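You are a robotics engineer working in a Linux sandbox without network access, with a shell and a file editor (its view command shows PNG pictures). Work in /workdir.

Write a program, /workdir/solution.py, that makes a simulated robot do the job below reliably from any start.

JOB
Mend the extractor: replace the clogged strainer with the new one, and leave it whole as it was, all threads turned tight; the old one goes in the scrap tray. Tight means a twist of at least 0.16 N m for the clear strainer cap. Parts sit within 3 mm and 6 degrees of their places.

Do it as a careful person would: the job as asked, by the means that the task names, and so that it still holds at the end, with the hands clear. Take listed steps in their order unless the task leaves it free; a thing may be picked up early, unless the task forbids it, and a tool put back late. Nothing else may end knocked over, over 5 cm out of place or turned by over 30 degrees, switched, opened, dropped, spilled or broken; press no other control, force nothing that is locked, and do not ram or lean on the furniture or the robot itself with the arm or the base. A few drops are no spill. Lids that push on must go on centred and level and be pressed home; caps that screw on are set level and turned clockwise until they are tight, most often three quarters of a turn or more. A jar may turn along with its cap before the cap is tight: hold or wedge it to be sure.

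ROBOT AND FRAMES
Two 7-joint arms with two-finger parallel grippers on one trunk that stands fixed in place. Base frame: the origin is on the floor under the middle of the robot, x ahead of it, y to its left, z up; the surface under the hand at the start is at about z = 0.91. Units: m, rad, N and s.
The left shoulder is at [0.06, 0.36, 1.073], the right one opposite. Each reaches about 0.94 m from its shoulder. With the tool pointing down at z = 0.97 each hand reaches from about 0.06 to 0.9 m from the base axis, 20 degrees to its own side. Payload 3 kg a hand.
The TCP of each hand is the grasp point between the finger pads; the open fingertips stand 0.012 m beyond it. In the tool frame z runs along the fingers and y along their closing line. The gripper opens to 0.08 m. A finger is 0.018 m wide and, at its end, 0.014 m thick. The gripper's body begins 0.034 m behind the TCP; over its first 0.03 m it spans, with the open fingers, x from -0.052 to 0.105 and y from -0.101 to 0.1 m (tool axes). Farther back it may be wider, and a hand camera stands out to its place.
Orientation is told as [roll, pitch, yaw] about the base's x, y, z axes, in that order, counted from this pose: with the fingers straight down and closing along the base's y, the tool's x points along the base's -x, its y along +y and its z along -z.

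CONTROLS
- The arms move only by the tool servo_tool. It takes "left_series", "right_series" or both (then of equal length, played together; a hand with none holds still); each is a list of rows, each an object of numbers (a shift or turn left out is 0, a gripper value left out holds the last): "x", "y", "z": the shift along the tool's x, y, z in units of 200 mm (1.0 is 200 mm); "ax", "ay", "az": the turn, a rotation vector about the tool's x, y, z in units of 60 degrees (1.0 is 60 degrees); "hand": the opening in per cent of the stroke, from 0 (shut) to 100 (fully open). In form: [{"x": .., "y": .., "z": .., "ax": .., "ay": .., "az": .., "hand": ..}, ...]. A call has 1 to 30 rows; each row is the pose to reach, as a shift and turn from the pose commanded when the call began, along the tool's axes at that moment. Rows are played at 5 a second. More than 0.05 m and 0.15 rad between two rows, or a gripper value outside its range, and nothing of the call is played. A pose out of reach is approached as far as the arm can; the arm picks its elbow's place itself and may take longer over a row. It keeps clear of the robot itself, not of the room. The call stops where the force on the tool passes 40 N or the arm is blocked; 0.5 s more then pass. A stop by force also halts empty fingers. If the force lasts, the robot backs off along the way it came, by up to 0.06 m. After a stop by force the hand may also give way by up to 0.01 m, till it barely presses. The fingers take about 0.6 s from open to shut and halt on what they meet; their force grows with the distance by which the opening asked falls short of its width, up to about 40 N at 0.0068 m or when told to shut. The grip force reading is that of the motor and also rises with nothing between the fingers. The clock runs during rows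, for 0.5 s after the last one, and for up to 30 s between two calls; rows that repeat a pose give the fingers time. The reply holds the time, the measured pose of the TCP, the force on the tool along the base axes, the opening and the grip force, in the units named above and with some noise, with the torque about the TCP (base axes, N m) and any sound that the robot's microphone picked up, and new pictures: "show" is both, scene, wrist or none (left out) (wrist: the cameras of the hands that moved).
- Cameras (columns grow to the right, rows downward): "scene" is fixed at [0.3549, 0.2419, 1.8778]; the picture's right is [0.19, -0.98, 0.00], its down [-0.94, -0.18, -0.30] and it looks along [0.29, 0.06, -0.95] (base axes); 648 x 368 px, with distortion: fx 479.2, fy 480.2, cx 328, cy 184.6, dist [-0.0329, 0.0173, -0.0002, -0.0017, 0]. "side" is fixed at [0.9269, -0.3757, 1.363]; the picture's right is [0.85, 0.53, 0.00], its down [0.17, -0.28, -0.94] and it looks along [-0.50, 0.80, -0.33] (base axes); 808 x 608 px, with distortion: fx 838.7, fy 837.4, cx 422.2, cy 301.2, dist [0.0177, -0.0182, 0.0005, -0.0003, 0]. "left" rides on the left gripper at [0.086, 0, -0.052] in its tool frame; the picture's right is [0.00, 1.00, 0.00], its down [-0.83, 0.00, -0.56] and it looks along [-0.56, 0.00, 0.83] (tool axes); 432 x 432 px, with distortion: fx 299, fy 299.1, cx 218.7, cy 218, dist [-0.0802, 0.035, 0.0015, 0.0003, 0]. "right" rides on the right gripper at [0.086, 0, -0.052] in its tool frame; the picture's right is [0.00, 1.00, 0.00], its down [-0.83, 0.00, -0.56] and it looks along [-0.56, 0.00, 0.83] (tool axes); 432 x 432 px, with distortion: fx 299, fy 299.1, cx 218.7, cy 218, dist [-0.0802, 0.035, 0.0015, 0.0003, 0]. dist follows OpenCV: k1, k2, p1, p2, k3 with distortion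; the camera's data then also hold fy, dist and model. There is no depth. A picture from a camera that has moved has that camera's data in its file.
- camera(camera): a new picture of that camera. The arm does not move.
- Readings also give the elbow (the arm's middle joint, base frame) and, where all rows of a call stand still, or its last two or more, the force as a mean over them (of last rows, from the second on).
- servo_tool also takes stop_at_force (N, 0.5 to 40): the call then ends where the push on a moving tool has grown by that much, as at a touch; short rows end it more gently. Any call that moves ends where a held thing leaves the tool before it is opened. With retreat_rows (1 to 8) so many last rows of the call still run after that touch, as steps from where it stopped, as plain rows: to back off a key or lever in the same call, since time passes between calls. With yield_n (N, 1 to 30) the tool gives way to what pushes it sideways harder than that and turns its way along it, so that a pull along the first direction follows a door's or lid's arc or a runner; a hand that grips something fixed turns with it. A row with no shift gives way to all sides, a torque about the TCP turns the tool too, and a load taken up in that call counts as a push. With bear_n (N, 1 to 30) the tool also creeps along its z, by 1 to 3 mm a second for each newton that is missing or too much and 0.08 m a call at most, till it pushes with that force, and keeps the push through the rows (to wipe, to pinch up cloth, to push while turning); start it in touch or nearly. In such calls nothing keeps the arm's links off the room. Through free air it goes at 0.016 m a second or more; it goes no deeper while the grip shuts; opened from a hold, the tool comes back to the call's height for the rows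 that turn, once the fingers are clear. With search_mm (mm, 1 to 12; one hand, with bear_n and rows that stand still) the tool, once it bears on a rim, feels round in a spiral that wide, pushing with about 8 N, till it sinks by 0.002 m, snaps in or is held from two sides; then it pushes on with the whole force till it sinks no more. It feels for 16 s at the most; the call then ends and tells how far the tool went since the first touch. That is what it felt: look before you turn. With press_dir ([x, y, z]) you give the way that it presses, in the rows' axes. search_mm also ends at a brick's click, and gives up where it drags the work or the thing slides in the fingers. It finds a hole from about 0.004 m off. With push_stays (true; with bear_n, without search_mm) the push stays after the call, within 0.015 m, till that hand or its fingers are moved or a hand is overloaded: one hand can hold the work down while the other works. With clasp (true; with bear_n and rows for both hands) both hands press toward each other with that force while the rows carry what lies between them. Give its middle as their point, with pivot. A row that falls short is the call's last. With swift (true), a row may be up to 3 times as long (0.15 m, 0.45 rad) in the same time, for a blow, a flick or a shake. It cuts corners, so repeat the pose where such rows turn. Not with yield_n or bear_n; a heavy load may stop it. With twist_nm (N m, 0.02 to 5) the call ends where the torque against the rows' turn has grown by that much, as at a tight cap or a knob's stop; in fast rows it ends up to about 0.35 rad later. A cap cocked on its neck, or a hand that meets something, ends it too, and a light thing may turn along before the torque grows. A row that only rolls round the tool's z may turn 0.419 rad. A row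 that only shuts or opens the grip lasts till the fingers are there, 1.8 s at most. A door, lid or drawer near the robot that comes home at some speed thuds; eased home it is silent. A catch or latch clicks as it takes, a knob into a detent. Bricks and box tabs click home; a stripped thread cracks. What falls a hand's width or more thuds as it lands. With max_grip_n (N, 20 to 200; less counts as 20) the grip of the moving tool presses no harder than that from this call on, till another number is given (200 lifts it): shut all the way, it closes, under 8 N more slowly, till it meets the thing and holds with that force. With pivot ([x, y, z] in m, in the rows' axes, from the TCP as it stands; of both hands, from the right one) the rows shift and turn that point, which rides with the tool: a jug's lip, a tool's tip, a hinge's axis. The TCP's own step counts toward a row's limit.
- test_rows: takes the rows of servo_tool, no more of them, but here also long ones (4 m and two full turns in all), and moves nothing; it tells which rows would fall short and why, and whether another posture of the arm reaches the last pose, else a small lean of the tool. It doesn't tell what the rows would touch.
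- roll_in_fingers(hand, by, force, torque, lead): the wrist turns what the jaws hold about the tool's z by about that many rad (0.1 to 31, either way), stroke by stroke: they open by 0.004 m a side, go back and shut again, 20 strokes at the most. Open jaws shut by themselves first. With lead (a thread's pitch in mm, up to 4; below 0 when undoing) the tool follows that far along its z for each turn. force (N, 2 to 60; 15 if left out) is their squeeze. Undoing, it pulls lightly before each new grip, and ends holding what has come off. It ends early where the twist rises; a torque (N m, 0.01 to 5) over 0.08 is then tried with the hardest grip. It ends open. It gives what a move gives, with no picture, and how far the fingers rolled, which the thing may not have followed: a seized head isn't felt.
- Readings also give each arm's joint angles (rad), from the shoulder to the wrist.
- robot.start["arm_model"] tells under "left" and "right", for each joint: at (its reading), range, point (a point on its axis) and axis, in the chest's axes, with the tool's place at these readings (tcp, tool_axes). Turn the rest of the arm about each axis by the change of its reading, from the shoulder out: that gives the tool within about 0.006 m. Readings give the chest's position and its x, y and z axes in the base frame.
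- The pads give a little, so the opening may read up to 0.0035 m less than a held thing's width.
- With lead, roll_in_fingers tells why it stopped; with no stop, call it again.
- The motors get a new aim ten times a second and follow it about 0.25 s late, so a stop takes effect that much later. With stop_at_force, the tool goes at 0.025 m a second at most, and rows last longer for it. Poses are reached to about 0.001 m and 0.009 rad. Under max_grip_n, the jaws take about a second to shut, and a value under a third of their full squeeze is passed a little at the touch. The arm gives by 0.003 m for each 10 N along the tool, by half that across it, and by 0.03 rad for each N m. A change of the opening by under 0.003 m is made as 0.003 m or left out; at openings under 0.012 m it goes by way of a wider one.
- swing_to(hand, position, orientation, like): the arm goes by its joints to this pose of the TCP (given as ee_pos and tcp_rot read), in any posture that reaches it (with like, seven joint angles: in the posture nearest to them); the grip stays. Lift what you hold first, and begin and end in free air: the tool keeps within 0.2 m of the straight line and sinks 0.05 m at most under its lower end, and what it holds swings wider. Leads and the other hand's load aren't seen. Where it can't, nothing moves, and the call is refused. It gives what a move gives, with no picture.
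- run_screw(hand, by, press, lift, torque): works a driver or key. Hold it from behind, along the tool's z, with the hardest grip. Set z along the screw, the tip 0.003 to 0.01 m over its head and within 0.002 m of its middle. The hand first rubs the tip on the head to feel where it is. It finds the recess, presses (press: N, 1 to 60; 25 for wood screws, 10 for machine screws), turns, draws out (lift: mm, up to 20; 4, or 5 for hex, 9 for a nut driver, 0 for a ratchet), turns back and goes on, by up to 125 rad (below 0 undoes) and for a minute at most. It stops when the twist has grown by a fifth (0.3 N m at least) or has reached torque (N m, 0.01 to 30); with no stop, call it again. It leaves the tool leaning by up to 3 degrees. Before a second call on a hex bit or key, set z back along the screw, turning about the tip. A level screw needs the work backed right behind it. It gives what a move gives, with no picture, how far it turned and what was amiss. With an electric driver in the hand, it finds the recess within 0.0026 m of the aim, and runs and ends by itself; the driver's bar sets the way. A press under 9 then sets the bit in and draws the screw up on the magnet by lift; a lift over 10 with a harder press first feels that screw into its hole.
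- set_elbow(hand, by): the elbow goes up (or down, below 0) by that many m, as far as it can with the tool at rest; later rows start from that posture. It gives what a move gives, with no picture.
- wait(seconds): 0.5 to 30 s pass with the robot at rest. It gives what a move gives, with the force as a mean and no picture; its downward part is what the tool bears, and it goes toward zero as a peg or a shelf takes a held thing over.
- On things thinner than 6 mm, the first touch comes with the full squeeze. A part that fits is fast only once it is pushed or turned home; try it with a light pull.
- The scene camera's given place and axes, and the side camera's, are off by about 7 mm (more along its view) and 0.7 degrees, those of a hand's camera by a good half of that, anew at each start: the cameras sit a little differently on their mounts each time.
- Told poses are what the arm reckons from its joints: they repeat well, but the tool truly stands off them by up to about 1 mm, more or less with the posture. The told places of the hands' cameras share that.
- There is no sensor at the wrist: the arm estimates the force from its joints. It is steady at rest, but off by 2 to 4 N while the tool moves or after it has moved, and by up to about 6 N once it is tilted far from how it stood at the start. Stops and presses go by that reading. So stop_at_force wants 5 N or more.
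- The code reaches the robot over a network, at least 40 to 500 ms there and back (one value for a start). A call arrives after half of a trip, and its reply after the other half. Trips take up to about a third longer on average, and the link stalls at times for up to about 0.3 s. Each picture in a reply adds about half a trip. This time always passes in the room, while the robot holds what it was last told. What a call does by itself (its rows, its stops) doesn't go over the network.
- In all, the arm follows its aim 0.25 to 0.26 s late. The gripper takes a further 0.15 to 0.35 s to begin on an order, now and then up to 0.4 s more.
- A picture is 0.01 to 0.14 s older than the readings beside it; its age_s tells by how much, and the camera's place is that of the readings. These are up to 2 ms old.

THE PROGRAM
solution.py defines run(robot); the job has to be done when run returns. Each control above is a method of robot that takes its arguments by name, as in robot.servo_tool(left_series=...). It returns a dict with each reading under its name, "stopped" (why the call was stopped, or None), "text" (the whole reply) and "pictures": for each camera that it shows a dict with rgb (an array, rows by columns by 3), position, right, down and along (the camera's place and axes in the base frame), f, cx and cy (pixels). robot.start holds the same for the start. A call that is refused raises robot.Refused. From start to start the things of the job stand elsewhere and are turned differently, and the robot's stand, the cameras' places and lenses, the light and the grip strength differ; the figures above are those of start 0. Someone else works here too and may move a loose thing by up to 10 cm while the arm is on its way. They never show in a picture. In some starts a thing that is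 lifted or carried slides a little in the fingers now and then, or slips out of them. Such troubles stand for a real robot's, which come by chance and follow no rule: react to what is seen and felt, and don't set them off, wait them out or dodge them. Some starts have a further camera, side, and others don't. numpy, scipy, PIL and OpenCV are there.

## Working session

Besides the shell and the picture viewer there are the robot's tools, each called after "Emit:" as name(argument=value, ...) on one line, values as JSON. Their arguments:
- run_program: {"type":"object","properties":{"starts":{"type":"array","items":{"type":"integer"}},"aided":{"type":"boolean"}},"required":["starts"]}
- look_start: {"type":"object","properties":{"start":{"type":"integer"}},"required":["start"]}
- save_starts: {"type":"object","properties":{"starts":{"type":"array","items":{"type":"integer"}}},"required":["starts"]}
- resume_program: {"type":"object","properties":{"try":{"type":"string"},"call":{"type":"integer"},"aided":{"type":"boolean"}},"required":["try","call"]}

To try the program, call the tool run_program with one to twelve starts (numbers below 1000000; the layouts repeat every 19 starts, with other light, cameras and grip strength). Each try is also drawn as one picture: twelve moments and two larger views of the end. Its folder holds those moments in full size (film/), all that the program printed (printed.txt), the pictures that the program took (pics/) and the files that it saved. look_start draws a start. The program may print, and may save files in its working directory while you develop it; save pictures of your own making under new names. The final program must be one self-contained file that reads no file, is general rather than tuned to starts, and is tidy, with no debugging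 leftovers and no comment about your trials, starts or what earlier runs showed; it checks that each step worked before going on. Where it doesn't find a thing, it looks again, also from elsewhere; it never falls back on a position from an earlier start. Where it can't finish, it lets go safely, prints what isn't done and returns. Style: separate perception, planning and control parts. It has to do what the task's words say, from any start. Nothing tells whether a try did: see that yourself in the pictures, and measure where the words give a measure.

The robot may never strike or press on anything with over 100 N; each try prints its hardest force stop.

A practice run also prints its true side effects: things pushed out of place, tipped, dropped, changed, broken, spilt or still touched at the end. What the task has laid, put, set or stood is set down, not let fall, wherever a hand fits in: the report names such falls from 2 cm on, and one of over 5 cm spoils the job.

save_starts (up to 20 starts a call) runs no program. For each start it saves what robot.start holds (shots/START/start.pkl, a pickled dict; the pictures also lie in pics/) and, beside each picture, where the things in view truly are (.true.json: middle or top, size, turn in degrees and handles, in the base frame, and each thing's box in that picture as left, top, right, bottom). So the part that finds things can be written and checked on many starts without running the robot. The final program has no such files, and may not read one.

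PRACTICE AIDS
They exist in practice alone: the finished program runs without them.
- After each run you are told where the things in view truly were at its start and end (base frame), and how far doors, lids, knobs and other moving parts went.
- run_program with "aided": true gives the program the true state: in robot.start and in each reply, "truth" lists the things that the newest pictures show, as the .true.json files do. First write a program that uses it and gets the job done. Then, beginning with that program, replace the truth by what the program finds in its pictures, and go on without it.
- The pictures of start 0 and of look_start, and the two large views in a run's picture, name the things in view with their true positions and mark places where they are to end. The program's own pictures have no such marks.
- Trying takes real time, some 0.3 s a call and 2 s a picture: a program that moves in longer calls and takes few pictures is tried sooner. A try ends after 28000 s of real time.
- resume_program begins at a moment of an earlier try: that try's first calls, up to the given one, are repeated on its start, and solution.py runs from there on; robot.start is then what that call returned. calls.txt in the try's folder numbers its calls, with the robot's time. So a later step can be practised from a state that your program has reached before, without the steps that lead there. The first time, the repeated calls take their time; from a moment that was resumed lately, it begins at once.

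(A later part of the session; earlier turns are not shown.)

```bash
cd /workdir; cat src/p8_hand.py
```

```text
CARRY_GUARD = 12             # N, the push at which a carry stops
STROKE = (-1.2, 1.5)         # the yaws between which the cap is turned
THREAD_START = 0.008         # of the cap over its seat, where the thread begins
TIGHT_TWIST = 0.55           # as read; the reading is off by up to 0.15 N m


class Hand:
    """Moves the gripper through the scene, takes hold of parts, sets them down and turns the cap."""

    def __init__(self, arm, scene):
        self.arm, self.scene = arm, scene
        self.part = self.hold = None

    @property
    def load(self):
        return self.hold.placement(self.arm.pose)

    @property
    def holds_straight(self):
        return abs(self.hold.lean) < 0.15 and abs(self.hold.x) < 0.008

    @property
    def on_thread(self):
        return (self.part is CAP and self.scene.off_neck(self.load) < 0.005 and self.load.tilt < 0.12
                and self.foot_height < NECK_TOP + 0.002)

    @property
    def foot_height(self):
        return self.load.centre[2] - self.part.height / 2 - self.scene.counter

    def points(self, opening=None):
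        points = hand_points(opening or self.arm.opening)
        return np.vstack([points, load_points(self.part, self.hold)]) if self.part else points

    def route_to(self, goal, opening=None):
        return route(self.scene, self.arm.pose, goal, self.points(opening))

    def travel(self, goal, opening=None):
        """Goes to a pose. A load is carried low, and stops at a light touch."""
        self.arm.mind_elbow()
        if self.part:
            self.arm.move(sagged(self.scene, self.route_to(goal), self.points()), stop_at_force=CARRY_GUARD)
        else:
            self.arm.move(self.route_to(goal, opening), opening)

    def rise_clear(self):
        self.arm.move([self.arm.pose.at_level(max(self.arm.pose.position[2], self.scene.counter + 0.22))])

    def first_reached(self, poses):
        return next((pose for pose in poses[:14]
                     if self.arm.reaches(self.route_to(pose.shifted(APPROACH * UP)) + [pose])), None)

    def close_on(self, part, width):
        opening = self.arm.opening
        self.arm.set_fingers(0.0, max_grip_n=part.grip_force)
        self.arm.set_fingers(0.0)
        if abs(self.arm.opening - width) > 0.005:
            self.arm.set_fingers(opening)
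            raise Setback(f"the fingers did not close on the {part.name}")

    def grip(self, part):
        self.close_on(part, part.width)
        self.part, self.hold = part, Hold.of(self.scene.parts.pop(part), self.arm.pose)

    def release(self):
        """Lets go of a part that rests on something, and rises clear of it."""
        part, placement = self.part, self.load
        self.arm.set_fingers(opening_for(part))
        self.scene.parts[part] = placement
        self.part = self.hold = None
        if abs(placement.axis[2]) > 0.7:
            self.strip_off(part)
        self.arm.move([self.arm.pose.shifted(0.055 * UP)])

    def strip_off(self, part):
        """Frees a standing part that has clung to an opening finger, by pushing the finger down along it."""
        for _ in range(3):
            pose, placement = self.arm.pose, self.scene.parts[part]
            sighting = fit_near([self.arm.look()], part, placement, reach=0.016)
            drag = (sighting.placement.centre - pose.position) @ pose.axes[:, 1]
            if not sighting.likely or abs(drag) < 0.008:
                return
            self.arm.feel_toward(pose.shifted(-0.016 * UP), force=35)
            self.arm.move([pose.shifted(drag * pose.axes[:, 1])])
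            self.scene.parts[part] = sighting.placement

    def check_grip(self):
        if self.part and self.arm.opening < self.part.radius:
            part = self.part
            self.scene.lost[part] = self.load.centre
            self.part = self.hold = None
            self.arm.set_fingers(opening_for(part))
            raise Setback(f"the {part.name} has slipped out of the fingers")

    def check_hold(self):
        """Looks whether the part is still in the fingers, and whether it has slid. Gives the view."""
        view, pose = self.arm.look(), self.arm.pose
        sighting = fit_held(view, self.part, pose, self.hold)
        if sighting.score < MIN_HELD_SCORE:
            self.arm.wait(1.0)
        elif hold_differs(self.part, self.hold, Hold.of(sighting.placement, pose)):
            self.hold = Hold.of(sighting.placement, pose)
        self.check_grip()
        return view

    def lift(self):
        start = self.arm.pose
        if self.arm.feel_toward(start.shifted(0.012 * UP), force=14):
            self.arm.play([self.arm.pose.at_level(start.position[2])])
            raise Setback(f"the {self.part.name} did not come free")
        self.arm.move([start.shifted(APPROACH * UP)], stop_at_force=CARRY_GUARD)
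        self.check_grip()

    def lower(self, goal):
        """Brings the load down to where the goal puts it. Gives how far over that place it came to rest."""
        centre, tilt = self.hold.placement(goal).centre, goal.pitch - self.hold.lean
        self.travel(goal.shifted(APPROACH * UP))
        self.check_hold()
        goal = self.hold.pose_for(centre, goal.yaw, tilt)
        self.arm.settle(goal.shifted(APPROACH * UP))
        for _ in range(2):
            self.arm.feel_toward(goal.shifted(-0.012 * UP))
            self.check_grip()
            if self.load.centre[2] - centre[2] < 0.004:
                break
        return self.load.centre[2] - centre[2]

    def shift_by_ends(self, part, goal):
        """Carries the lying part whose ends are between the fingers until the tool is at the goal."""
        opening = self.arm.opening
        self.scene.lose_track(part)
        self.close_on(part, part.height)
        self.travel(goal.shifted(APPROACH * UP))
        self.arm.feel_toward(goal.shifted(-0.012 * UP))
        self.arm.set_fingers(opening)
        self.scene.lost[part] = goal.position

    def feel_for_opening(self):
        self.arm.play([self.arm.pose] * 5, bear_n=4, search_mm=4)
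        self.check_grip()

    def turn_cap(self, angle, turn, **options):
        """Each call starts from where the cap holds the hand, so that the arm doesn't drag the extractor."""
        calls = int(np.ceil(abs(angle) / (turn * ROWS_PER_CALL)))
        for _ in range(calls):
            stopped = self.arm.play(orbit(self.arm.pose, self.load.centre[:2], angle / calls, turn), **options)
            if stopped:
                return stopped
        return None

    def regrip_cap(self, xy, yaw):
        """Opens a little, turns back round the cap and takes it anew, straight and centred."""
        centre = at_height(xy, self.load.centre[2])
        self.arm.set_fingers(CAP.width + 0.016)
        self.hold = Hold(0.0, CAP.height / 2 - GRIP_DEPTH, 0.0)
        goal = self.hold.pose_for(centre, yaw)
        self.arm.move([goal])
        self.arm.settle(goal)
        self.close_on(CAP, CAP.width)

    def cap_is_free(self):
        """Pulls lightly: the hand follows a free cap, and is held back by one that is on its thread."""
        start = self.arm.pose
        self.arm.play([start.shifted(0.003 * UP)] * 2)
        if self.arm.pose.position[2] - start.position[2] > 0.0022:
            return True
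        self.arm.play([self.arm.pose.shifted(-0.003 * UP)])
        return False

    def unscrew(self):
        xy = self.load.centre[:2]
        for _ in range(10):
            if self.cap_is_free():
                return
            self.regrip_cap(xy, STROKE[0])
            if self.turn_cap(STROKE[1] - STROKE[0], 0.11):
                raise Setback("the cap does not turn")
        raise Setback("the cap does not come off")

    def start_thread(self):
        self.turn_cap(STROKE[0] - self.arm.pose.yaw, 0.11, bear_n=5)
        if self.foot_height > CAP_SEAT + THREAD_START + 0.003:
            raise Setback("the cap has not found its thread")

    def tighten(self):
        self.regrip_cap(self.scene.extractor.xy, STROKE[1])
        for _ in range(14):
            if self.arm.pose.yaw < STROKE[0] + 0.3:
                self.regrip_cap(self.scene.extractor.xy, STROKE[1])
            if self.turn_cap(STROKE[0] - self.arm.pose.yaw, 0.04, twist_nm=0.35) and self.nip_up():
                return
        raise Setback("the cap does not get tight")

    def nip_up(self):
        """Turns on in tiny steps. The cap is tight if the twist rises high, or stays well up."""
        twists = []
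        for _ in range(32):
            self.turn_cap(-0.01, 0.01)
            twists.append(self.arm.reading("ft_torque")[2])
            if twists[-1] > TIGHT_TWIST:
                return True
        return min(twists[-22:]) > 0.35

    def recover(self):
        """After a setback: notes a loss, and lets go of a cap that may be on its thread."""
        self.arm.wait(1.5)
        with suppress(Setback):
            self.check_grip()
            if self.on_thread:
                self.release()

    def let_go_below(self):
        """Sets the load down on whatever lies under it."""
        self.arm.feel_toward(self.arm.pose.at_level(self.scene.counter))
        self.release()
```

```bash
cd /workdir; cat src/p9_job.py
```

```text
# ---------------------------------------------------------------------------------------------------------
# The job
# ---------------------------------------------------------------------------------------------------------

class Scout:
    """Takes pictures and keeps the scene up to date."""

    def __init__(self, robot, hand):
        self.robot, self.hand, self.arm, self.scene = robot, hand, hand.arm, hand.scene

    def look_from(self, pose):
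        self.hand.travel(pose, None if self.hand.part else FULL_OPENING)
        return self.arm.look()

    def views_from(self, poses):
        return (self.look_from(pose) for pose in poses if self.arm.reaches(self.hand.route_to(pose)))

    def look_round(self, target):
        return list(self.views_from(viewpoints_round(self.scene, target)))

    def overviews(self):
        return self.views_from(overview_poses(self.scene))

    def scene_view(self):
        return View(self.robot.camera(camera="scene")["pictures"]["scene"])

    def spot_extractor(self):
        """Finds the extractor roughly, first from afar and then from nearer."""
        views = chain([self.scene_view()], self.views_from(SCOUTING_POSES))
        found = next(filter(None, (find_extractor(view, self.scene.counter) for view in views)), None)
        if found:
            self.scene.wall = found.xy[1] + WALL_DISTANCE
            view = self.look_from(viewpoint(at_height(found.xy, self.scene.counter + DECK), 0.27, 0.0, 0.15))
            found = find_extractor(view, self.scene.counter)
        if not found:
            raise Setback("the extractor was not found")
        return found.xy

    def survey(self):
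        """Calibrates the hand's camera on the closed extractor, and finds the things of the job."""
        scene = self.scene
        neck = self.spot_extractor()
        views = [self.look_from(pose.shifted(at_height(neck, scene.counter))) for pose in CALIBRATION_POSES]
        mount_error, closed = calibrate_mount(views, neck, scene.counter)
        if closed.score < 0.65:
            raise Setback("the cap was not seen well enough")
        self.arm.mount_error = mount_error
        neck, scene.counter = closed.placement.centre[:2], closed.placement.centre[2] - CLOSED.height / 2 - DECK
        scene.extractor, scene.wall = turn_extractor(views, neck, scene.counter), neck[1] + WALL_DISTANCE
        scene.parts = {CAP: scene.on_neck(CAP, CAP_SEAT), OLD: scene.on_neck(OLD, DECK)}
        scene.lost = {NEW: at_height(neck, scene.counter)}
        views = list(islice(self.overviews(), 2))
        self.locate_tray(views[0])
        sightings = chain.from_iterable(search_part([view], NEW, scene, neck, 0.42, upright=True) for view in views)
        clear = next((sighting for sighting in sightings if sighting.score > MIN_CLEAR_SCORE), None)
        if clear:
            scene.note(NEW, clear.placement)
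        else:
            self.find(NEW)
        scene.bare = bare_counter(views, neck, scene.counter)

    def locate_tray(self, first_view):
        """Finds the tray, in this view if it shows it. Gives how far it is from where it was thought to be."""
        views = chain([first_view], self.overviews())
        found = next(filter(None, (find_tray(view, self.scene.counter) for view in views)), None)
        if not found:
            raise Setback("the scrap tray was not found")
        before, self.scene.tray = self.scene.tray or found, found
        return np.linalg.norm(found.xy - before.xy)

    def locate_extractor(self):
        for view in self.overviews():
            found = find_extractor(view, self.scene.counter)
            if found:
                self.scene.move_extractor(found)
                flange = self.scene.on_neck(FLANGE, DECK)
                views = self.look_round(flange.centre)
                sighting = fit_near(views, FLANGE, flange, reach=0.024) if views else None
                if sighting and sighting.likely:
                    self.scene.move_extractor(turn_extractor(views, sighting.placement.centre[:2], self.scene.counter))
                    return
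        raise Setback("the extractor was not found")

    def check_neck(self, view):
        """Measures the neck's place anew. A held cap hides much of it, so then small changes don't count."""
        sighting = fit_near([view], FLANGE, self.scene.on_neck(FLANGE, DECK))
        if not sighting.likely:
            self.locate_extractor()
            raise Setback("the extractor was not where it had been")
        if self.hand.part is not CAP or self.scene.off_neck(sighting.placement) > 0.0035:
            self.scene.move_extractor(replace(self.scene.extractor, xy=sighting.placement.centre[:2]))

    def confirm(self, part, view):
        """Checks that a part is where it is thought to be. Gives the small shift that was found."""
        expected = self.scene.parts[part]
        sighting = fit_near([view], part, expected)
        if not sighting.likely:
            self.scene.lose_track(part)
            raise Setback(f"the {part.name} is not where it was")
        self.scene.parts[part] = sighting.placement
        return sighting.placement.centre - expected.centre

    def check_cap_seated(self):
        seated = self.scene.on_neck(CAP, CAP_SEAT)
        views = self.look_round(seated.centre)
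        sighting = fit_freely(views, CAP, seated) if views else Sighting(0.0, seated)
        height = sighting.placement.centre[2] - seated.centre[2]
        if not sighting.likely or height > 0.002 or sighting.placement.tilt > 0.1:
            raise Setback("the cap is not down on its seat")

    def inspect(self, part, around):
        """Looks for a part near a place from three sides. Tells whether it is there."""
        for _ in range(2):
            views = self.look_round(at_height(around[:2], self.scene.level(around[:2]) + part.radius))
            sightings = search_part(views, part, self.scene, around, 0.11)
            if not sightings:
                return False
            placement = sightings[0].placement
            if np.linalg.norm(placement.centre[:2] - around[:2]) < 0.05:
                self.scene.note(part, placement)
                return True
            around = placement.centre
        return False

    def find(self, part):
        """Looks for a part where it was last seen, then wherever an overview suggests it."""
        scene, tried = self.scene, []
        for view in self.overviews():
            extractor = find_extractor(view, scene.counter) if not tried else None
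            if extractor and np.linalg.norm(extractor.xy - scene.extractor.xy) > 0.015:
                self.locate_extractor()
            scene.tray = find_tray(view, scene.counter) or scene.tray
            for lead in self.leads(part, view):
                if all(np.linalg.norm(lead[:2] - other[:2]) > 0.04 for other in tried):
                    tried.append(lead)
                    if self.inspect(part, lead):
                        return
        raise Missing(f"the {part.name} was not found")

    def leads(self, part, view):
        yield self.scene.lost[part]
        sightings = search_part([view], part, self.scene, self.scene.extractor.xy - [0, 0.15], 0.42)
        places = (sighting.placement.centre for sighting in sightings)
        yield from islice((place for place in places if self.scene.may_hold_part(place[:2])), 3)


class Job:
    """The steps of the repair. Each can be begun again after a setback."""

    def __init__(self, robot):
        self.scene, self.arm, self.other_arm = Scene(), Arm(robot, "left"), Arm(robot, "right")
        self.hand = Hand(self.arm, self.scene)
        self.scout = Scout(robot, self.hand)

    def choose_grasp(self, part, planner, width):
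        """The best pose and opening that the arm reaches, or None."""
        for play in OPENING_PLAY:
            goal = self.hand.first_reached(planner(self.scene, part, width + play))
            if goal:
                return goal, width + play
        return None

    def reach_round(self, part, goal, opening):
        """Brings the open fingers round a part, looking on the way whether it is still there."""
        for height in (0.075, APPROACH):
            self.hand.travel(goal.shifted(height * UP), opening)
            goal = goal.shifted(self.scout.confirm(part, self.arm.look()))
        self.arm.settle(goal.shifted(APPROACH * UP))
        if self.arm.feel_toward(goal, force=8):
            self.scene.lose_track(part)
            raise Setback(f"something is in the way at the {part.name}")
        self.arm.settle(goal)
        expected = self.scene.parts[part]
        if np.linalg.norm(self.scout.confirm(part, self.arm.look())) > 0.006:
            raise Setback(f"the {part.name} has moved")
        self.scene.parts[part] = expected

    def shift_clear(self, part):
        """Takes a part that lies against something by its ends, and lays it down in the open."""
        lying = abs(self.scene.parts[part].axis[2]) < 0.25
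        grasp = self.choose_grasp(part, end_grasps, part.height) if lying else None
        goals = clear_poses(self.scene, part, grasp[0]) if grasp else []
        if not goals:
            self.scene.lose_track(part)
            raise OutOfGrasp(f"the fingers can't get round the {part.name}")
        self.reach_round(part, *grasp)
        self.hand.shift_by_ends(part, goals[0])

    def take(self, part):
        if self.hand.part is part:
            return
        if part in self.scene.lost:
            self.scout.find(part)
        grasp = self.choose_grasp(part, grasps, part.width)
        if not grasp:
            self.shift_clear(part)
            raise Setback(f"the {part.name} had to be moved clear")
        self.reach_round(part, *grasp)
        self.hand.grip(part)
        if self.hand.on_thread:
            self.hand.unscrew()
        self.hand.lift()

    def choose_set_down(self, spots):
        goal = self.hand.first_reached(set_down_poses(self.scene, self.hand.part, self.hand.hold, spots))
        if not goal:
            raise Setback(f"there is no room to set the {self.hand.part.name} down")
        return goal

    def set_down(self, spots):
        """Sets the held part down on one of the spots. Gives a view of it."""
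        part = self.hand.part
        if self.hand.lower(self.choose_set_down(spots)) > 0.007:
            xy, room = self.scene.bare
            self.scene.bare = xy, np.minimum(room, np.linalg.norm(xy - self.hand.load.centre[:2], axis=1) - 0.03)
            raise Setback(f"something is under the {part.name}")
        self.hand.release()
        self.scene.parts[part] = settled(self.scene, part, self.scene.parts[part])
        view = self.arm.look()
        self.scout.confirm(part, view)
        return view

    def put_aside(self):
        if self.hand.part:
            self.set_down(free_spots(self.scene, self.hand.part))

    def bring_over_neck(self, part, foot, yaw):
        """Takes a part and holds it over the neck. Gives the pose that puts its foot at that height there."""
        self.take(part)
        if self.hand.holds_straight:
            self.hand.travel(self.hand.hold.pose_for(self.scene.on_neck(part, foot + 0.06).centre, yaw))
            self.scout.check_neck(self.hand.check_hold())
        if not self.hand.holds_straight:
            self.put_aside()
            self.scene.lose_track(part)
            raise Setback(f"the {part.name} has to be taken anew")
        return self.hand.hold.pose_for(self.scene.on_neck(part, foot).centre, yaw)

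    def take_cap_off(self):
        self.take(CAP)
        self.put_aside()

    def discard_old_strainer(self):
        try:
            self.take(OLD)
        except OutOfGrasp:
            if not self.scene.in_tray(self.scene.lost[OLD][:2]):
                raise
            del self.scene.lost[OLD]
            return
        for _ in range(3):
            self.hand.travel(self.choose_set_down([self.scene.tray.xy]).shifted(0.044 * UP))
            if self.scout.locate_tray(self.hand.check_hold()) < 0.02:
                break
        self.scout.locate_tray(self.set_down([self.scene.tray.xy]))
        if not self.scene.in_tray(self.scene.parts[OLD].centre[:2]):
            raise Setback("the clogged strainer is not in the tray")

    def insert_new_strainer(self):
        if self.hand.lower(self.bring_over_neck(NEW, DECK, EASY_YAW)) > 0.004:
            self.hand.feel_for_opening()
            self.arm.feel_toward(self.arm.pose.shifted((DECK - 0.005 - self.hand.foot_height) * UP))
        if self.hand.foot_height > DECK + 0.005:
            raise Setback("the new strainer did not go into the neck")
        self.hand.release()
        self.scene.parts[NEW] = self.scene.on_neck(NEW, DECK)
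        if np.linalg.norm(self.scout.confirm(NEW, self.arm.look())) > 0.004:
            raise Setback("the new strainer is not seated")

    def screw_cap_on(self):
        if self.hand.lower(self.bring_over_neck(CAP, CAP_SEAT + THREAD_START, STROKE[1])) > 0.004:
            self.hand.feel_for_opening()
        self.hand.start_thread()
        self.hand.tighten()
        self.hand.release()
        self.scout.check_cap_seated()

    def prepare(self):
        self.other_arm.move([RIGHT_HAND_ASIDE])
        self.scout.survey()

    def withdraw(self):
        if self.hand.part:
            self.hand.let_go_below()
        self.hand.rise_clear()

    def recover(self, setback):
        self.hand.recover()
        if isinstance(setback, Bump) and self.scene.extractor:
            with suppress(Setback):
                self.hand.rise_clear()
                self.scout.locate_extractor()

    def persist(self, step, patience):
        """Tells whether the step could be done."""
        while patience > 0:
            try:
                step()
                return True
            except Setback as setback:
                print(f"Setback: {setback}.")
                patience -= setback.weight
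                self.recover(setback)
        return False

    def run(self):
        steps = [("finding the things", self.prepare, 3), ("taking the cap off", self.take_cap_off, 10),
                 ("putting the clogged strainer in the tray", self.discard_old_strainer, 10),
                 ("putting the new strainer in", self.insert_new_strainer, 12),
                 ("screwing the cap on", self.screw_cap_on, 12)]
        while steps and self.persist(*steps[0][1:]):
            steps.pop(0)
        self.persist(self.put_aside, 3)
        self.persist(self.withdraw, 3)
        print("Not done: " + "; ".join(step[0] for step in steps) + "." if steps else "The extractor is mended.")


def run(robot):
    Job(robot).run()
```

```bash
cd /workdir; cat src/p0_head.py src/p1_view.py src/p3_scene.py
```

```text
"""Replaces the extractor's clogged strainer with the new one and screws the clear cap back on."""
from contextlib import suppress
from dataclasses import dataclass, field, replace
from itertools import chain, combinations, islice, product

import cv2
import numpy as np
from scipy import ndimage
from scipy.optimize import least_squares
from scipy.spatial.transform import Rotation

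# ---------------------------------------------------------------------------------------------------------
# Sizes (m) and geometry
# ---------------------------------------------------------------------------------------------------------

COUNTER_HEIGHT = 0.91
DECK = 0.075                 # over the counter: the extractor's top, on which the strainer stands
CAP_SEAT = 0.085             # the rim of the tight cap
NECK_TOP = 0.101
TANK_TOP = 0.108
TRAY_FLOOR = 0.004
TRAY_RIM = 0.025
TRAY_HALF = np.array([0.055, 0.045])
BODY_MIDDLE, BODY_HALF = 0.043, np.array([0.085, 0.060])      # from the neck's axis toward the tank
TANK_MIDDLE, TANK_HALF = 0.083, np.array([0.037, 0.051])
WALL_DISTANCE = 0.168        # from the neck's axis: the extractor's far end and a little more
THREAD_LEAD = 0.004 / (2 * np.pi)
UP = np.array([0.0, 0.0, 1.0])


def unit(vectors):
    return vectors / np.maximum(np.linalg.norm(vectors, axis=-1, keepdims=True), 1e-12)


def lattice(*ranges):
    return np.stack(np.meshgrid(*ranges, indexing="ij"), -1).reshape(-1, len(ranges))


def span(half, step):
    count = int(round(half / step))
    return np.arange(-count, count + 1) * step


def at_height(xy, height):
    return np.concatenate([xy, np.broadcast_to(np.asarray(height)[..., None], xy.shape[:-1] + (1,))], -1)


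def heading(angle):
    return np.stack([np.cos(angle), np.sin(angle), np.zeros_like(angle)], -1)


def angle_between(a, b):
    return float(np.arccos(np.clip(a @ b, -1, 1)))


def wrapped(angle):
    return (angle + np.pi) % (2 * np.pi) - np.pi


@dataclass
class Footprint:
    """Where a flat-bottomed thing stands on the counter, and how it is turned."""
    xy: np.ndarray
    yaw: float

    def to_base(self, local):
        c, s = np.cos(self.yaw), np.sin(self.yaw)
        return self.xy + np.asarray(local) @ np.array([[c, s], [-s, c]])

    def to_local(self, xy):
        c, s = np.cos(self.yaw), np.sin(self.yaw)
        return (xy - self.xy) @ np.array([[c, -s], [s, c]])


@dataclass
class Placement:
    """A round part's middle and the direction from its foot to its top."""
    centre: np.ndarray
    axis: np.ndarray

    @property
    def tilt(self):
        return angle_between(self.axis, UP)

    @property
    def azimuth(self):
        return np.arctan2(self.axis[1], self.axis[0])


@dataclass
class Pose:
    """The tool's place and orientation. At zero angles the fingers point down."""
    position: np.ndarray
    yaw: float = 0.0
    pitch: float = 0.0
    roll: float = 0.0

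    @property
    def axes(self):
        return Rotation.from_euler("xyz", [self.roll, self.pitch, self.yaw]).as_matrix() * [-1, 1, -1]

    def shifted(self, shift):
        return replace(self, position=self.position + shift)

    def at_level(self, height):
        return self.shifted((height - self.position[2]) * UP)

    def to_base(self, points):
        return self.position + points @ self.axes.T

    def toward(self, goal, share):
        return Pose(*(mine + share * (other - mine) for mine, other in zip(vars(self).values(), vars(goal).values())))


@dataclass
class Hold:
    """A part's middle between the fingers, and how far its top leans toward the camera, in the tool's frame."""
    x: float
    z: float
    lean: float

    def placement(self, pose):
        return Placement(pose.to_base([self.x, 0, self.z]), pose.axes @ [np.sin(self.lean), 0, -np.cos(self.lean)])

    def pose_for(self, centre, yaw, tilt=0.0):
        """The tool's pose that puts the part's middle there, with its top tilted toward the yaw's heading."""
        pose = Pose(np.zeros(3), yaw, wrapped(self.lean + tilt))
        return pose.shifted(centre - self.placement(pose).centre)

    @staticmethod
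    def of(placement, pose):
        centre, axis = (placement.centre - pose.position) @ pose.axes, placement.axis @ pose.axes
        return Hold(centre[0], centre[2], np.arctan2(axis[0], -axis[2]))


@dataclass
class Scene:
    """What is known of the workplace."""
    counter: float = COUNTER_HEIGHT
    wall: float = np.inf             # the y that nothing may pass, left of the extractor
    extractor: Footprint = None      # origin on the neck's axis, x toward the tank
    tray: Footprint = None
    parts: dict = field(default_factory=dict)           # placements of the parts whose place is known
    lost: dict = field(default_factory=dict)            # where the parts that are being sought were last seen
    bare: tuple = None               # bare points of the counter, and the bare radius round each

    def on_neck(self, part, foot):
        """A part upright on the neck's axis, with its foot that high over the counter."""
        return Placement(at_height(self.extractor.xy, self.counter + foot + part.height / 2), UP)

    def level(self, xy):
        """The height on which a thing would rest there."""
        local = self.extractor.to_local(xy)
        height = DECK * (np.abs(local - [BODY_MIDDLE, 0]) < BODY_HALF).all(-1)
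        height = np.where((np.abs(local - [TANK_MIDDLE, 0]) < TANK_HALF).all(-1), TANK_TOP, height)
        return self.counter + np.where(self.in_tray(xy), TRAY_FLOOR, height)

    def in_tray(self, xy):
        return (np.abs(self.tray.to_local(xy)) < TRAY_HALF).all(-1)

    def may_hold_part(self, xy):
        """Whether a part may have come to rest there: by the things of the job, or where the counter was bare."""
        if not self.bare or min(np.linalg.norm(xy - thing.xy) for thing in (self.extractor, self.tray)) < 0.18:
            return True
        points, room = self.bare
        return (room - np.linalg.norm(points - xy, axis=1)).max() > 0.02

    def off_neck(self, placement):
        return np.linalg.norm(placement.centre[:2] - self.extractor.xy)

    def lose_track(self, part):
        self.lost[part] = self.parts.pop(part).centre

    def note(self, part, placement):
        self.lost.pop(part, None)
        self.parts[part] = placement

    def move_extractor(self, footprint):
        """Takes a new place for the extractor, and for the parts in or on its neck."""
        for part, placement in self.parts.items():
            if self.off_neck(placement) < 0.01:
                self.parts[part] = replace(placement, centre=at_height(footprint.xy, placement.centre[2]))
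        self.extractor = footprint
# ---------------------------------------------------------------------------------------------------------
# Perception
# ---------------------------------------------------------------------------------------------------------

class View:
    """A picture with its camera model. `mount_error` corrects the told place of the camera."""

    def __init__(self, picture, mount_error=None):
        self.rgb = np.ascontiguousarray(picture["rgb"])
        self.usable = np.pad(np.ones(np.array(self.rgb.shape[:2]) - 4, np.uint8), 2)
        self.cache = {}
        self.focal = np.array([picture["f"], picture.get("fy", picture["f"])])
        self.middle = np.array([picture["cx"], picture["cy"]])
        self.dist = np.array(picture.get("dist", np.zeros(5)), float)
        axes = np.array([picture["right"], picture["down"], picture["along"]]).T
        self.told_axes = Rotation.from_matrix(axes).as_matrix()
        self.told_position = np.array(picture["position"], float)
        self.correct(np.zeros(6) if mount_error is None else mount_error)

    def correct(self, mount_error):
        self.position = self.told_position + self.told_axes @ mount_error[:3]
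        self.axes = self.told_axes @ Rotation.from_rotvec(mount_error[3:]).as_matrix()

    def project(self, points):
        """Pixels of points; those behind the camera land far outside the picture."""
        local = (points - self.position) @ self.axes
        depth = np.maximum(local[..., 2], 1e-3)
        x, y = np.clip(local[..., 0] / depth, -2, 2), np.clip(local[..., 1] / depth, -2, 2)
        x = np.where(local[..., 2] > 1e-3, x, 2)
        k1, k2, p1, p2, k3 = self.dist
        r2 = x * x + y * y
        radial = 1 + r2 * (k1 + r2 * (k2 + r2 * k3))
        u = x * radial + 2 * p1 * x * y + p2 * (r2 + 2 * x * x)
        v = y * radial + p1 * (r2 + 2 * y * y) + 2 * p2 * x * y
        return np.stack([u, v], -1) * self.focal + self.middle

    def rays(self, pixels):
        matrix = np.array([[self.focal[0], 0, self.middle[0]], [0, self.focal[1], self.middle[1]], [0, 0, 1]])
        flat = cv2.undistortPoints(np.array(pixels, float).reshape(-1, 1, 2), matrix, self.dist)[:, 0]
        return unit(np.c_[flat, np.ones(len(flat))] @ self.axes.T)

    def on_level(self, pixels, height):
        """Where the pixels' rays meet the level plane at that height."""
        rays = self.rays(pixels)
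        return self.position + rays * ((height - self.position[2]) / np.minimum(rays[:, 2], -1e-3))[:, None]

    def hide(self, corners):
        """Leaves out of account what lies behind the convex body with these corners."""
        cv2.fillConvexPoly(self.usable, cv2.convexHull(self.project(corners).round().astype(np.int32)), 0)

    def shows(self, pixels):
        rows, columns = self.usable.shape
        whole = (pixels + 0.5).astype(int)
        return self.usable[whole[..., 1].clip(0, rows - 1), whole[..., 0].clip(0, columns - 1)] > 0


def hand_view(picture, mount_error, pose, opening):
    """A hand camera's view without the fingers and the shade next to their pads."""
    view = View(picture, mount_error)
    corners = np.vstack([lattice([-0.010, 0.010], [-0.003, 0.017], [-0.009, 0.014]),
                         lattice([-0.013, 0.013], [0.010, 0.040], [-0.034])]) + [0, opening / 2, 0]
    for side in (1, -1):
        view.hide(pose.to_base(corners * [1, side, 1]))
    return view


def sample(image, pixels):
    """Bilinear values of an image at an array of pixels."""
    flat = pixels.reshape(-1, 2).astype(np.float32)
    padded = np.zeros((-(-len(flat) // 1024) * 1024, 2), np.float32)
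    padded[:len(flat)] = flat
    values = cv2.remap(image, padded.reshape(-1, 1024, 2), None, cv2.INTER_LINEAR, borderMode=cv2.BORDER_REPLICATE)
    return values.reshape(len(padded), -1)[:len(flat)].reshape(pixels.shape[:-1] + image.shape[2:])
MIN_EXTRACTOR_SCORE = 0.35
MIN_TRAY_SCORE = 0.6


def channels(view):
    return cv2.split(cv2.GaussianBlur(view.rgb.astype(np.float32), (0, 0), 1.0))


def teal_mask(view):
    red, green, blue = channels(view)
    return ((green + blue > 2.9 * red + 10) & (blue > 0.85 * green) & (blue < 1.55 * green)).astype(np.float32)


def red_mask(view):
    red, green, blue = channels(view)
    return ((red > 1.75 * green + 5) & (red > 1.75 * blue + 5)).astype(np.float32)


def rectangle_border(half, step):
    along, across = span(half[0], step), span(half[1], step)
    return np.vstack([lattice(along, [-half[1], half[1]]), lattice([-half[0], half[0]], across)])


def extractor_pattern():
    """Groups of points that are teal (+) or not (-); of a point at several heights one must be not."""
    deck = lattice(np.arange(-0.036, 0.041, 0.0126), span(0.054, 0.012))
    deck = deck[np.linalg.norm(deck, axis=1) > 0.031]
    flange = 0.021 * heading(np.arange(0, 6.2, 0.4))[:, :2]
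    lid = lattice(span(0.028, 0.028), span(0.042, 0.021)) + [TANK_MIDDLE, 0]
    around = rectangle_border(BODY_HALF + 0.006, 0.015) + [BODY_MIDDLE, 0]
    beside_tank = lattice(TANK_MIDDLE + span(0.03, 0.01), [-0.058, 0.058])
    return ((1.0, deck, [DECK]), (0.4, beside_tank, [DECK - 0.006]), (-0.35, flange, [DECK + 0.008]),
            (-0.3, lid, [TANK_TOP]), (-0.6, around, [0.005, DECK]))


def tray_pattern():
    rim = np.vstack([rectangle_border(TRAY_HALF - 0.005, 0.012), lattice(span(0.03, 0.03), span(0.025, 0.025))])
    return (1.0, rim, [TRAY_RIM]), (-1.0, rectangle_border(TRAY_HALF + 0.004, 0.012), [0.0, TRAY_RIM])


def match_pattern(view, mask, pattern, poses, counter):
    """Scores rows of x, y, yaw by how well the pattern's points agree with the mask."""
    score = np.zeros(len(poses))
    c, s = np.cos(poses[:, 2:]), np.sin(poses[:, 2:])
    for weight, points, heights in pattern:
        xy = np.stack([poses[:, :1] + c * points[:, 0] - s * points[:, 1],
                       poses[:, 1:2] + s * points[:, 0] + c * points[:, 1]], -1)
        values = []
        for height in heights:
            pixels = view.project(at_height(xy, counter + height))
            values.append(np.where(view.shows(pixels), sample(mask, pixels), 0.5))
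        score += weight * np.min(values, 0).mean(1)
    return score


def find_footprint(view, mask, pattern, counter, height, turn):
    """The best match of a pattern near the mask's biggest patches: (score, Footprint or None)."""
    count, labels, stats, middles = cv2.connectedComponentsWithStats(
        cv2.morphologyEx(mask.astype(np.uint8), cv2.MORPH_CLOSE, np.ones((7, 7))))
    mask = cv2.GaussianBlur(mask, (0, 0), 1.5)
    best = (0.0, None)
    for label in 1 + np.argsort(-stats[1:, cv2.CC_STAT_AREA])[:3]:
        middle = view.on_level(middles[label], counter + height)[0]
        area = stats[label, cv2.CC_STAT_AREA] * (np.linalg.norm(middle - view.position) / view.focal[0]) ** 2
        if not 0.0015 < area < 0.06 or middle[0] < 0.1 or np.linalg.norm(middle[:2]) > 1.3:
            continue
        poses = lattice(span(0.08, 0.01), span(0.08, 0.01), np.arange(0, turn, 0.2)) + [*middle[:2], 0]
        for step in (0.004, 0.0015, None):
            scores = match_pattern(view, mask, pattern, poses, counter)
            pose = poses[scores.argmax()]
            if step:
                poses = pose + lattice(span(3 * step, step), span(3 * step, step), span(54 * step, 18 * step))
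        if scores.max() > best[0]:
            best = (scores.max(), Footprint(pose[:2], pose[2]))
    return best


def find_extractor(view, counter):
    """The extractor's footprint, or None. One view may mistake the side on which the tank stands."""
    score, found = find_footprint(view, teal_mask(view), extractor_pattern(), counter, 0.055, 2 * np.pi)
    return found if score > MIN_EXTRACTOR_SCORE else None


def turn_extractor(views, neck, counter):
    """The footprint round a known neck that agrees best with all the views."""
    poses = lattice(neck[:1], neck[1:], np.arange(0, 2 * np.pi, 0.01))
    scores = sum(match_pattern(view, cv2.GaussianBlur(teal_mask(view), (0, 0), 3), extractor_pattern(), poses, counter)
                 for view in views)
    return Footprint(neck, poses[scores.argmax(), 2])


def find_tray(view, counter):
    score, found = find_footprint(view, red_mask(view), tray_pattern(), counter, 0.015, np.pi)
    return found if score > MIN_TRAY_SCORE else None


def counter_mask(view):
    """The biggest smooth grey patch in the picture."""
    gx, gy = gradients(view, 2.0)
    red, green, blue = (np.log(channel + 5) for channel in channels(view))
    grey = (np.abs(red - green - 0.05) < 0.2) & (np.abs(green - blue - 0.04) < 0.2)
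    smooth = (grey & ((gx * gx + gy * gy).sum(-1) < 0.085 ** 2)).astype(np.uint8)
    count, labels, stats, _ = cv2.connectedComponentsWithStats(cv2.erode(smooth, np.ones((5, 5))), connectivity=4)
    if count < 2:
        return smooth
    patch = labels == 1 + stats[1:, cv2.CC_STAT_AREA].argmax()
    return cv2.dilate(patch.astype(np.uint8), np.ones((5, 5)))


def bare_counter(views, around, counter):
    """Points of the counter that the overviews show bare, and the bare radius round each."""
    step = 0.004
    offsets = span(0.45, step)
    points = at_height(lattice(offsets, offsets) + around, counter)
    bare = np.zeros(len(points), bool)
    for view in views:
        pixels = view.project(points)
        bare |= view.shows(pixels) & (sample(counter_mask(view).astype(np.float32), pixels) > 0.5)
    specks, count = ndimage.label(~bare.reshape(len(offsets), -1))
    bare = (np.bincount(specks.ravel()) < 8)[specks] | (specks == 0)
    room = ndimage.distance_transform_edt(bare).ravel() * step
    return points[room > 0, :2], room[room > 0]
```

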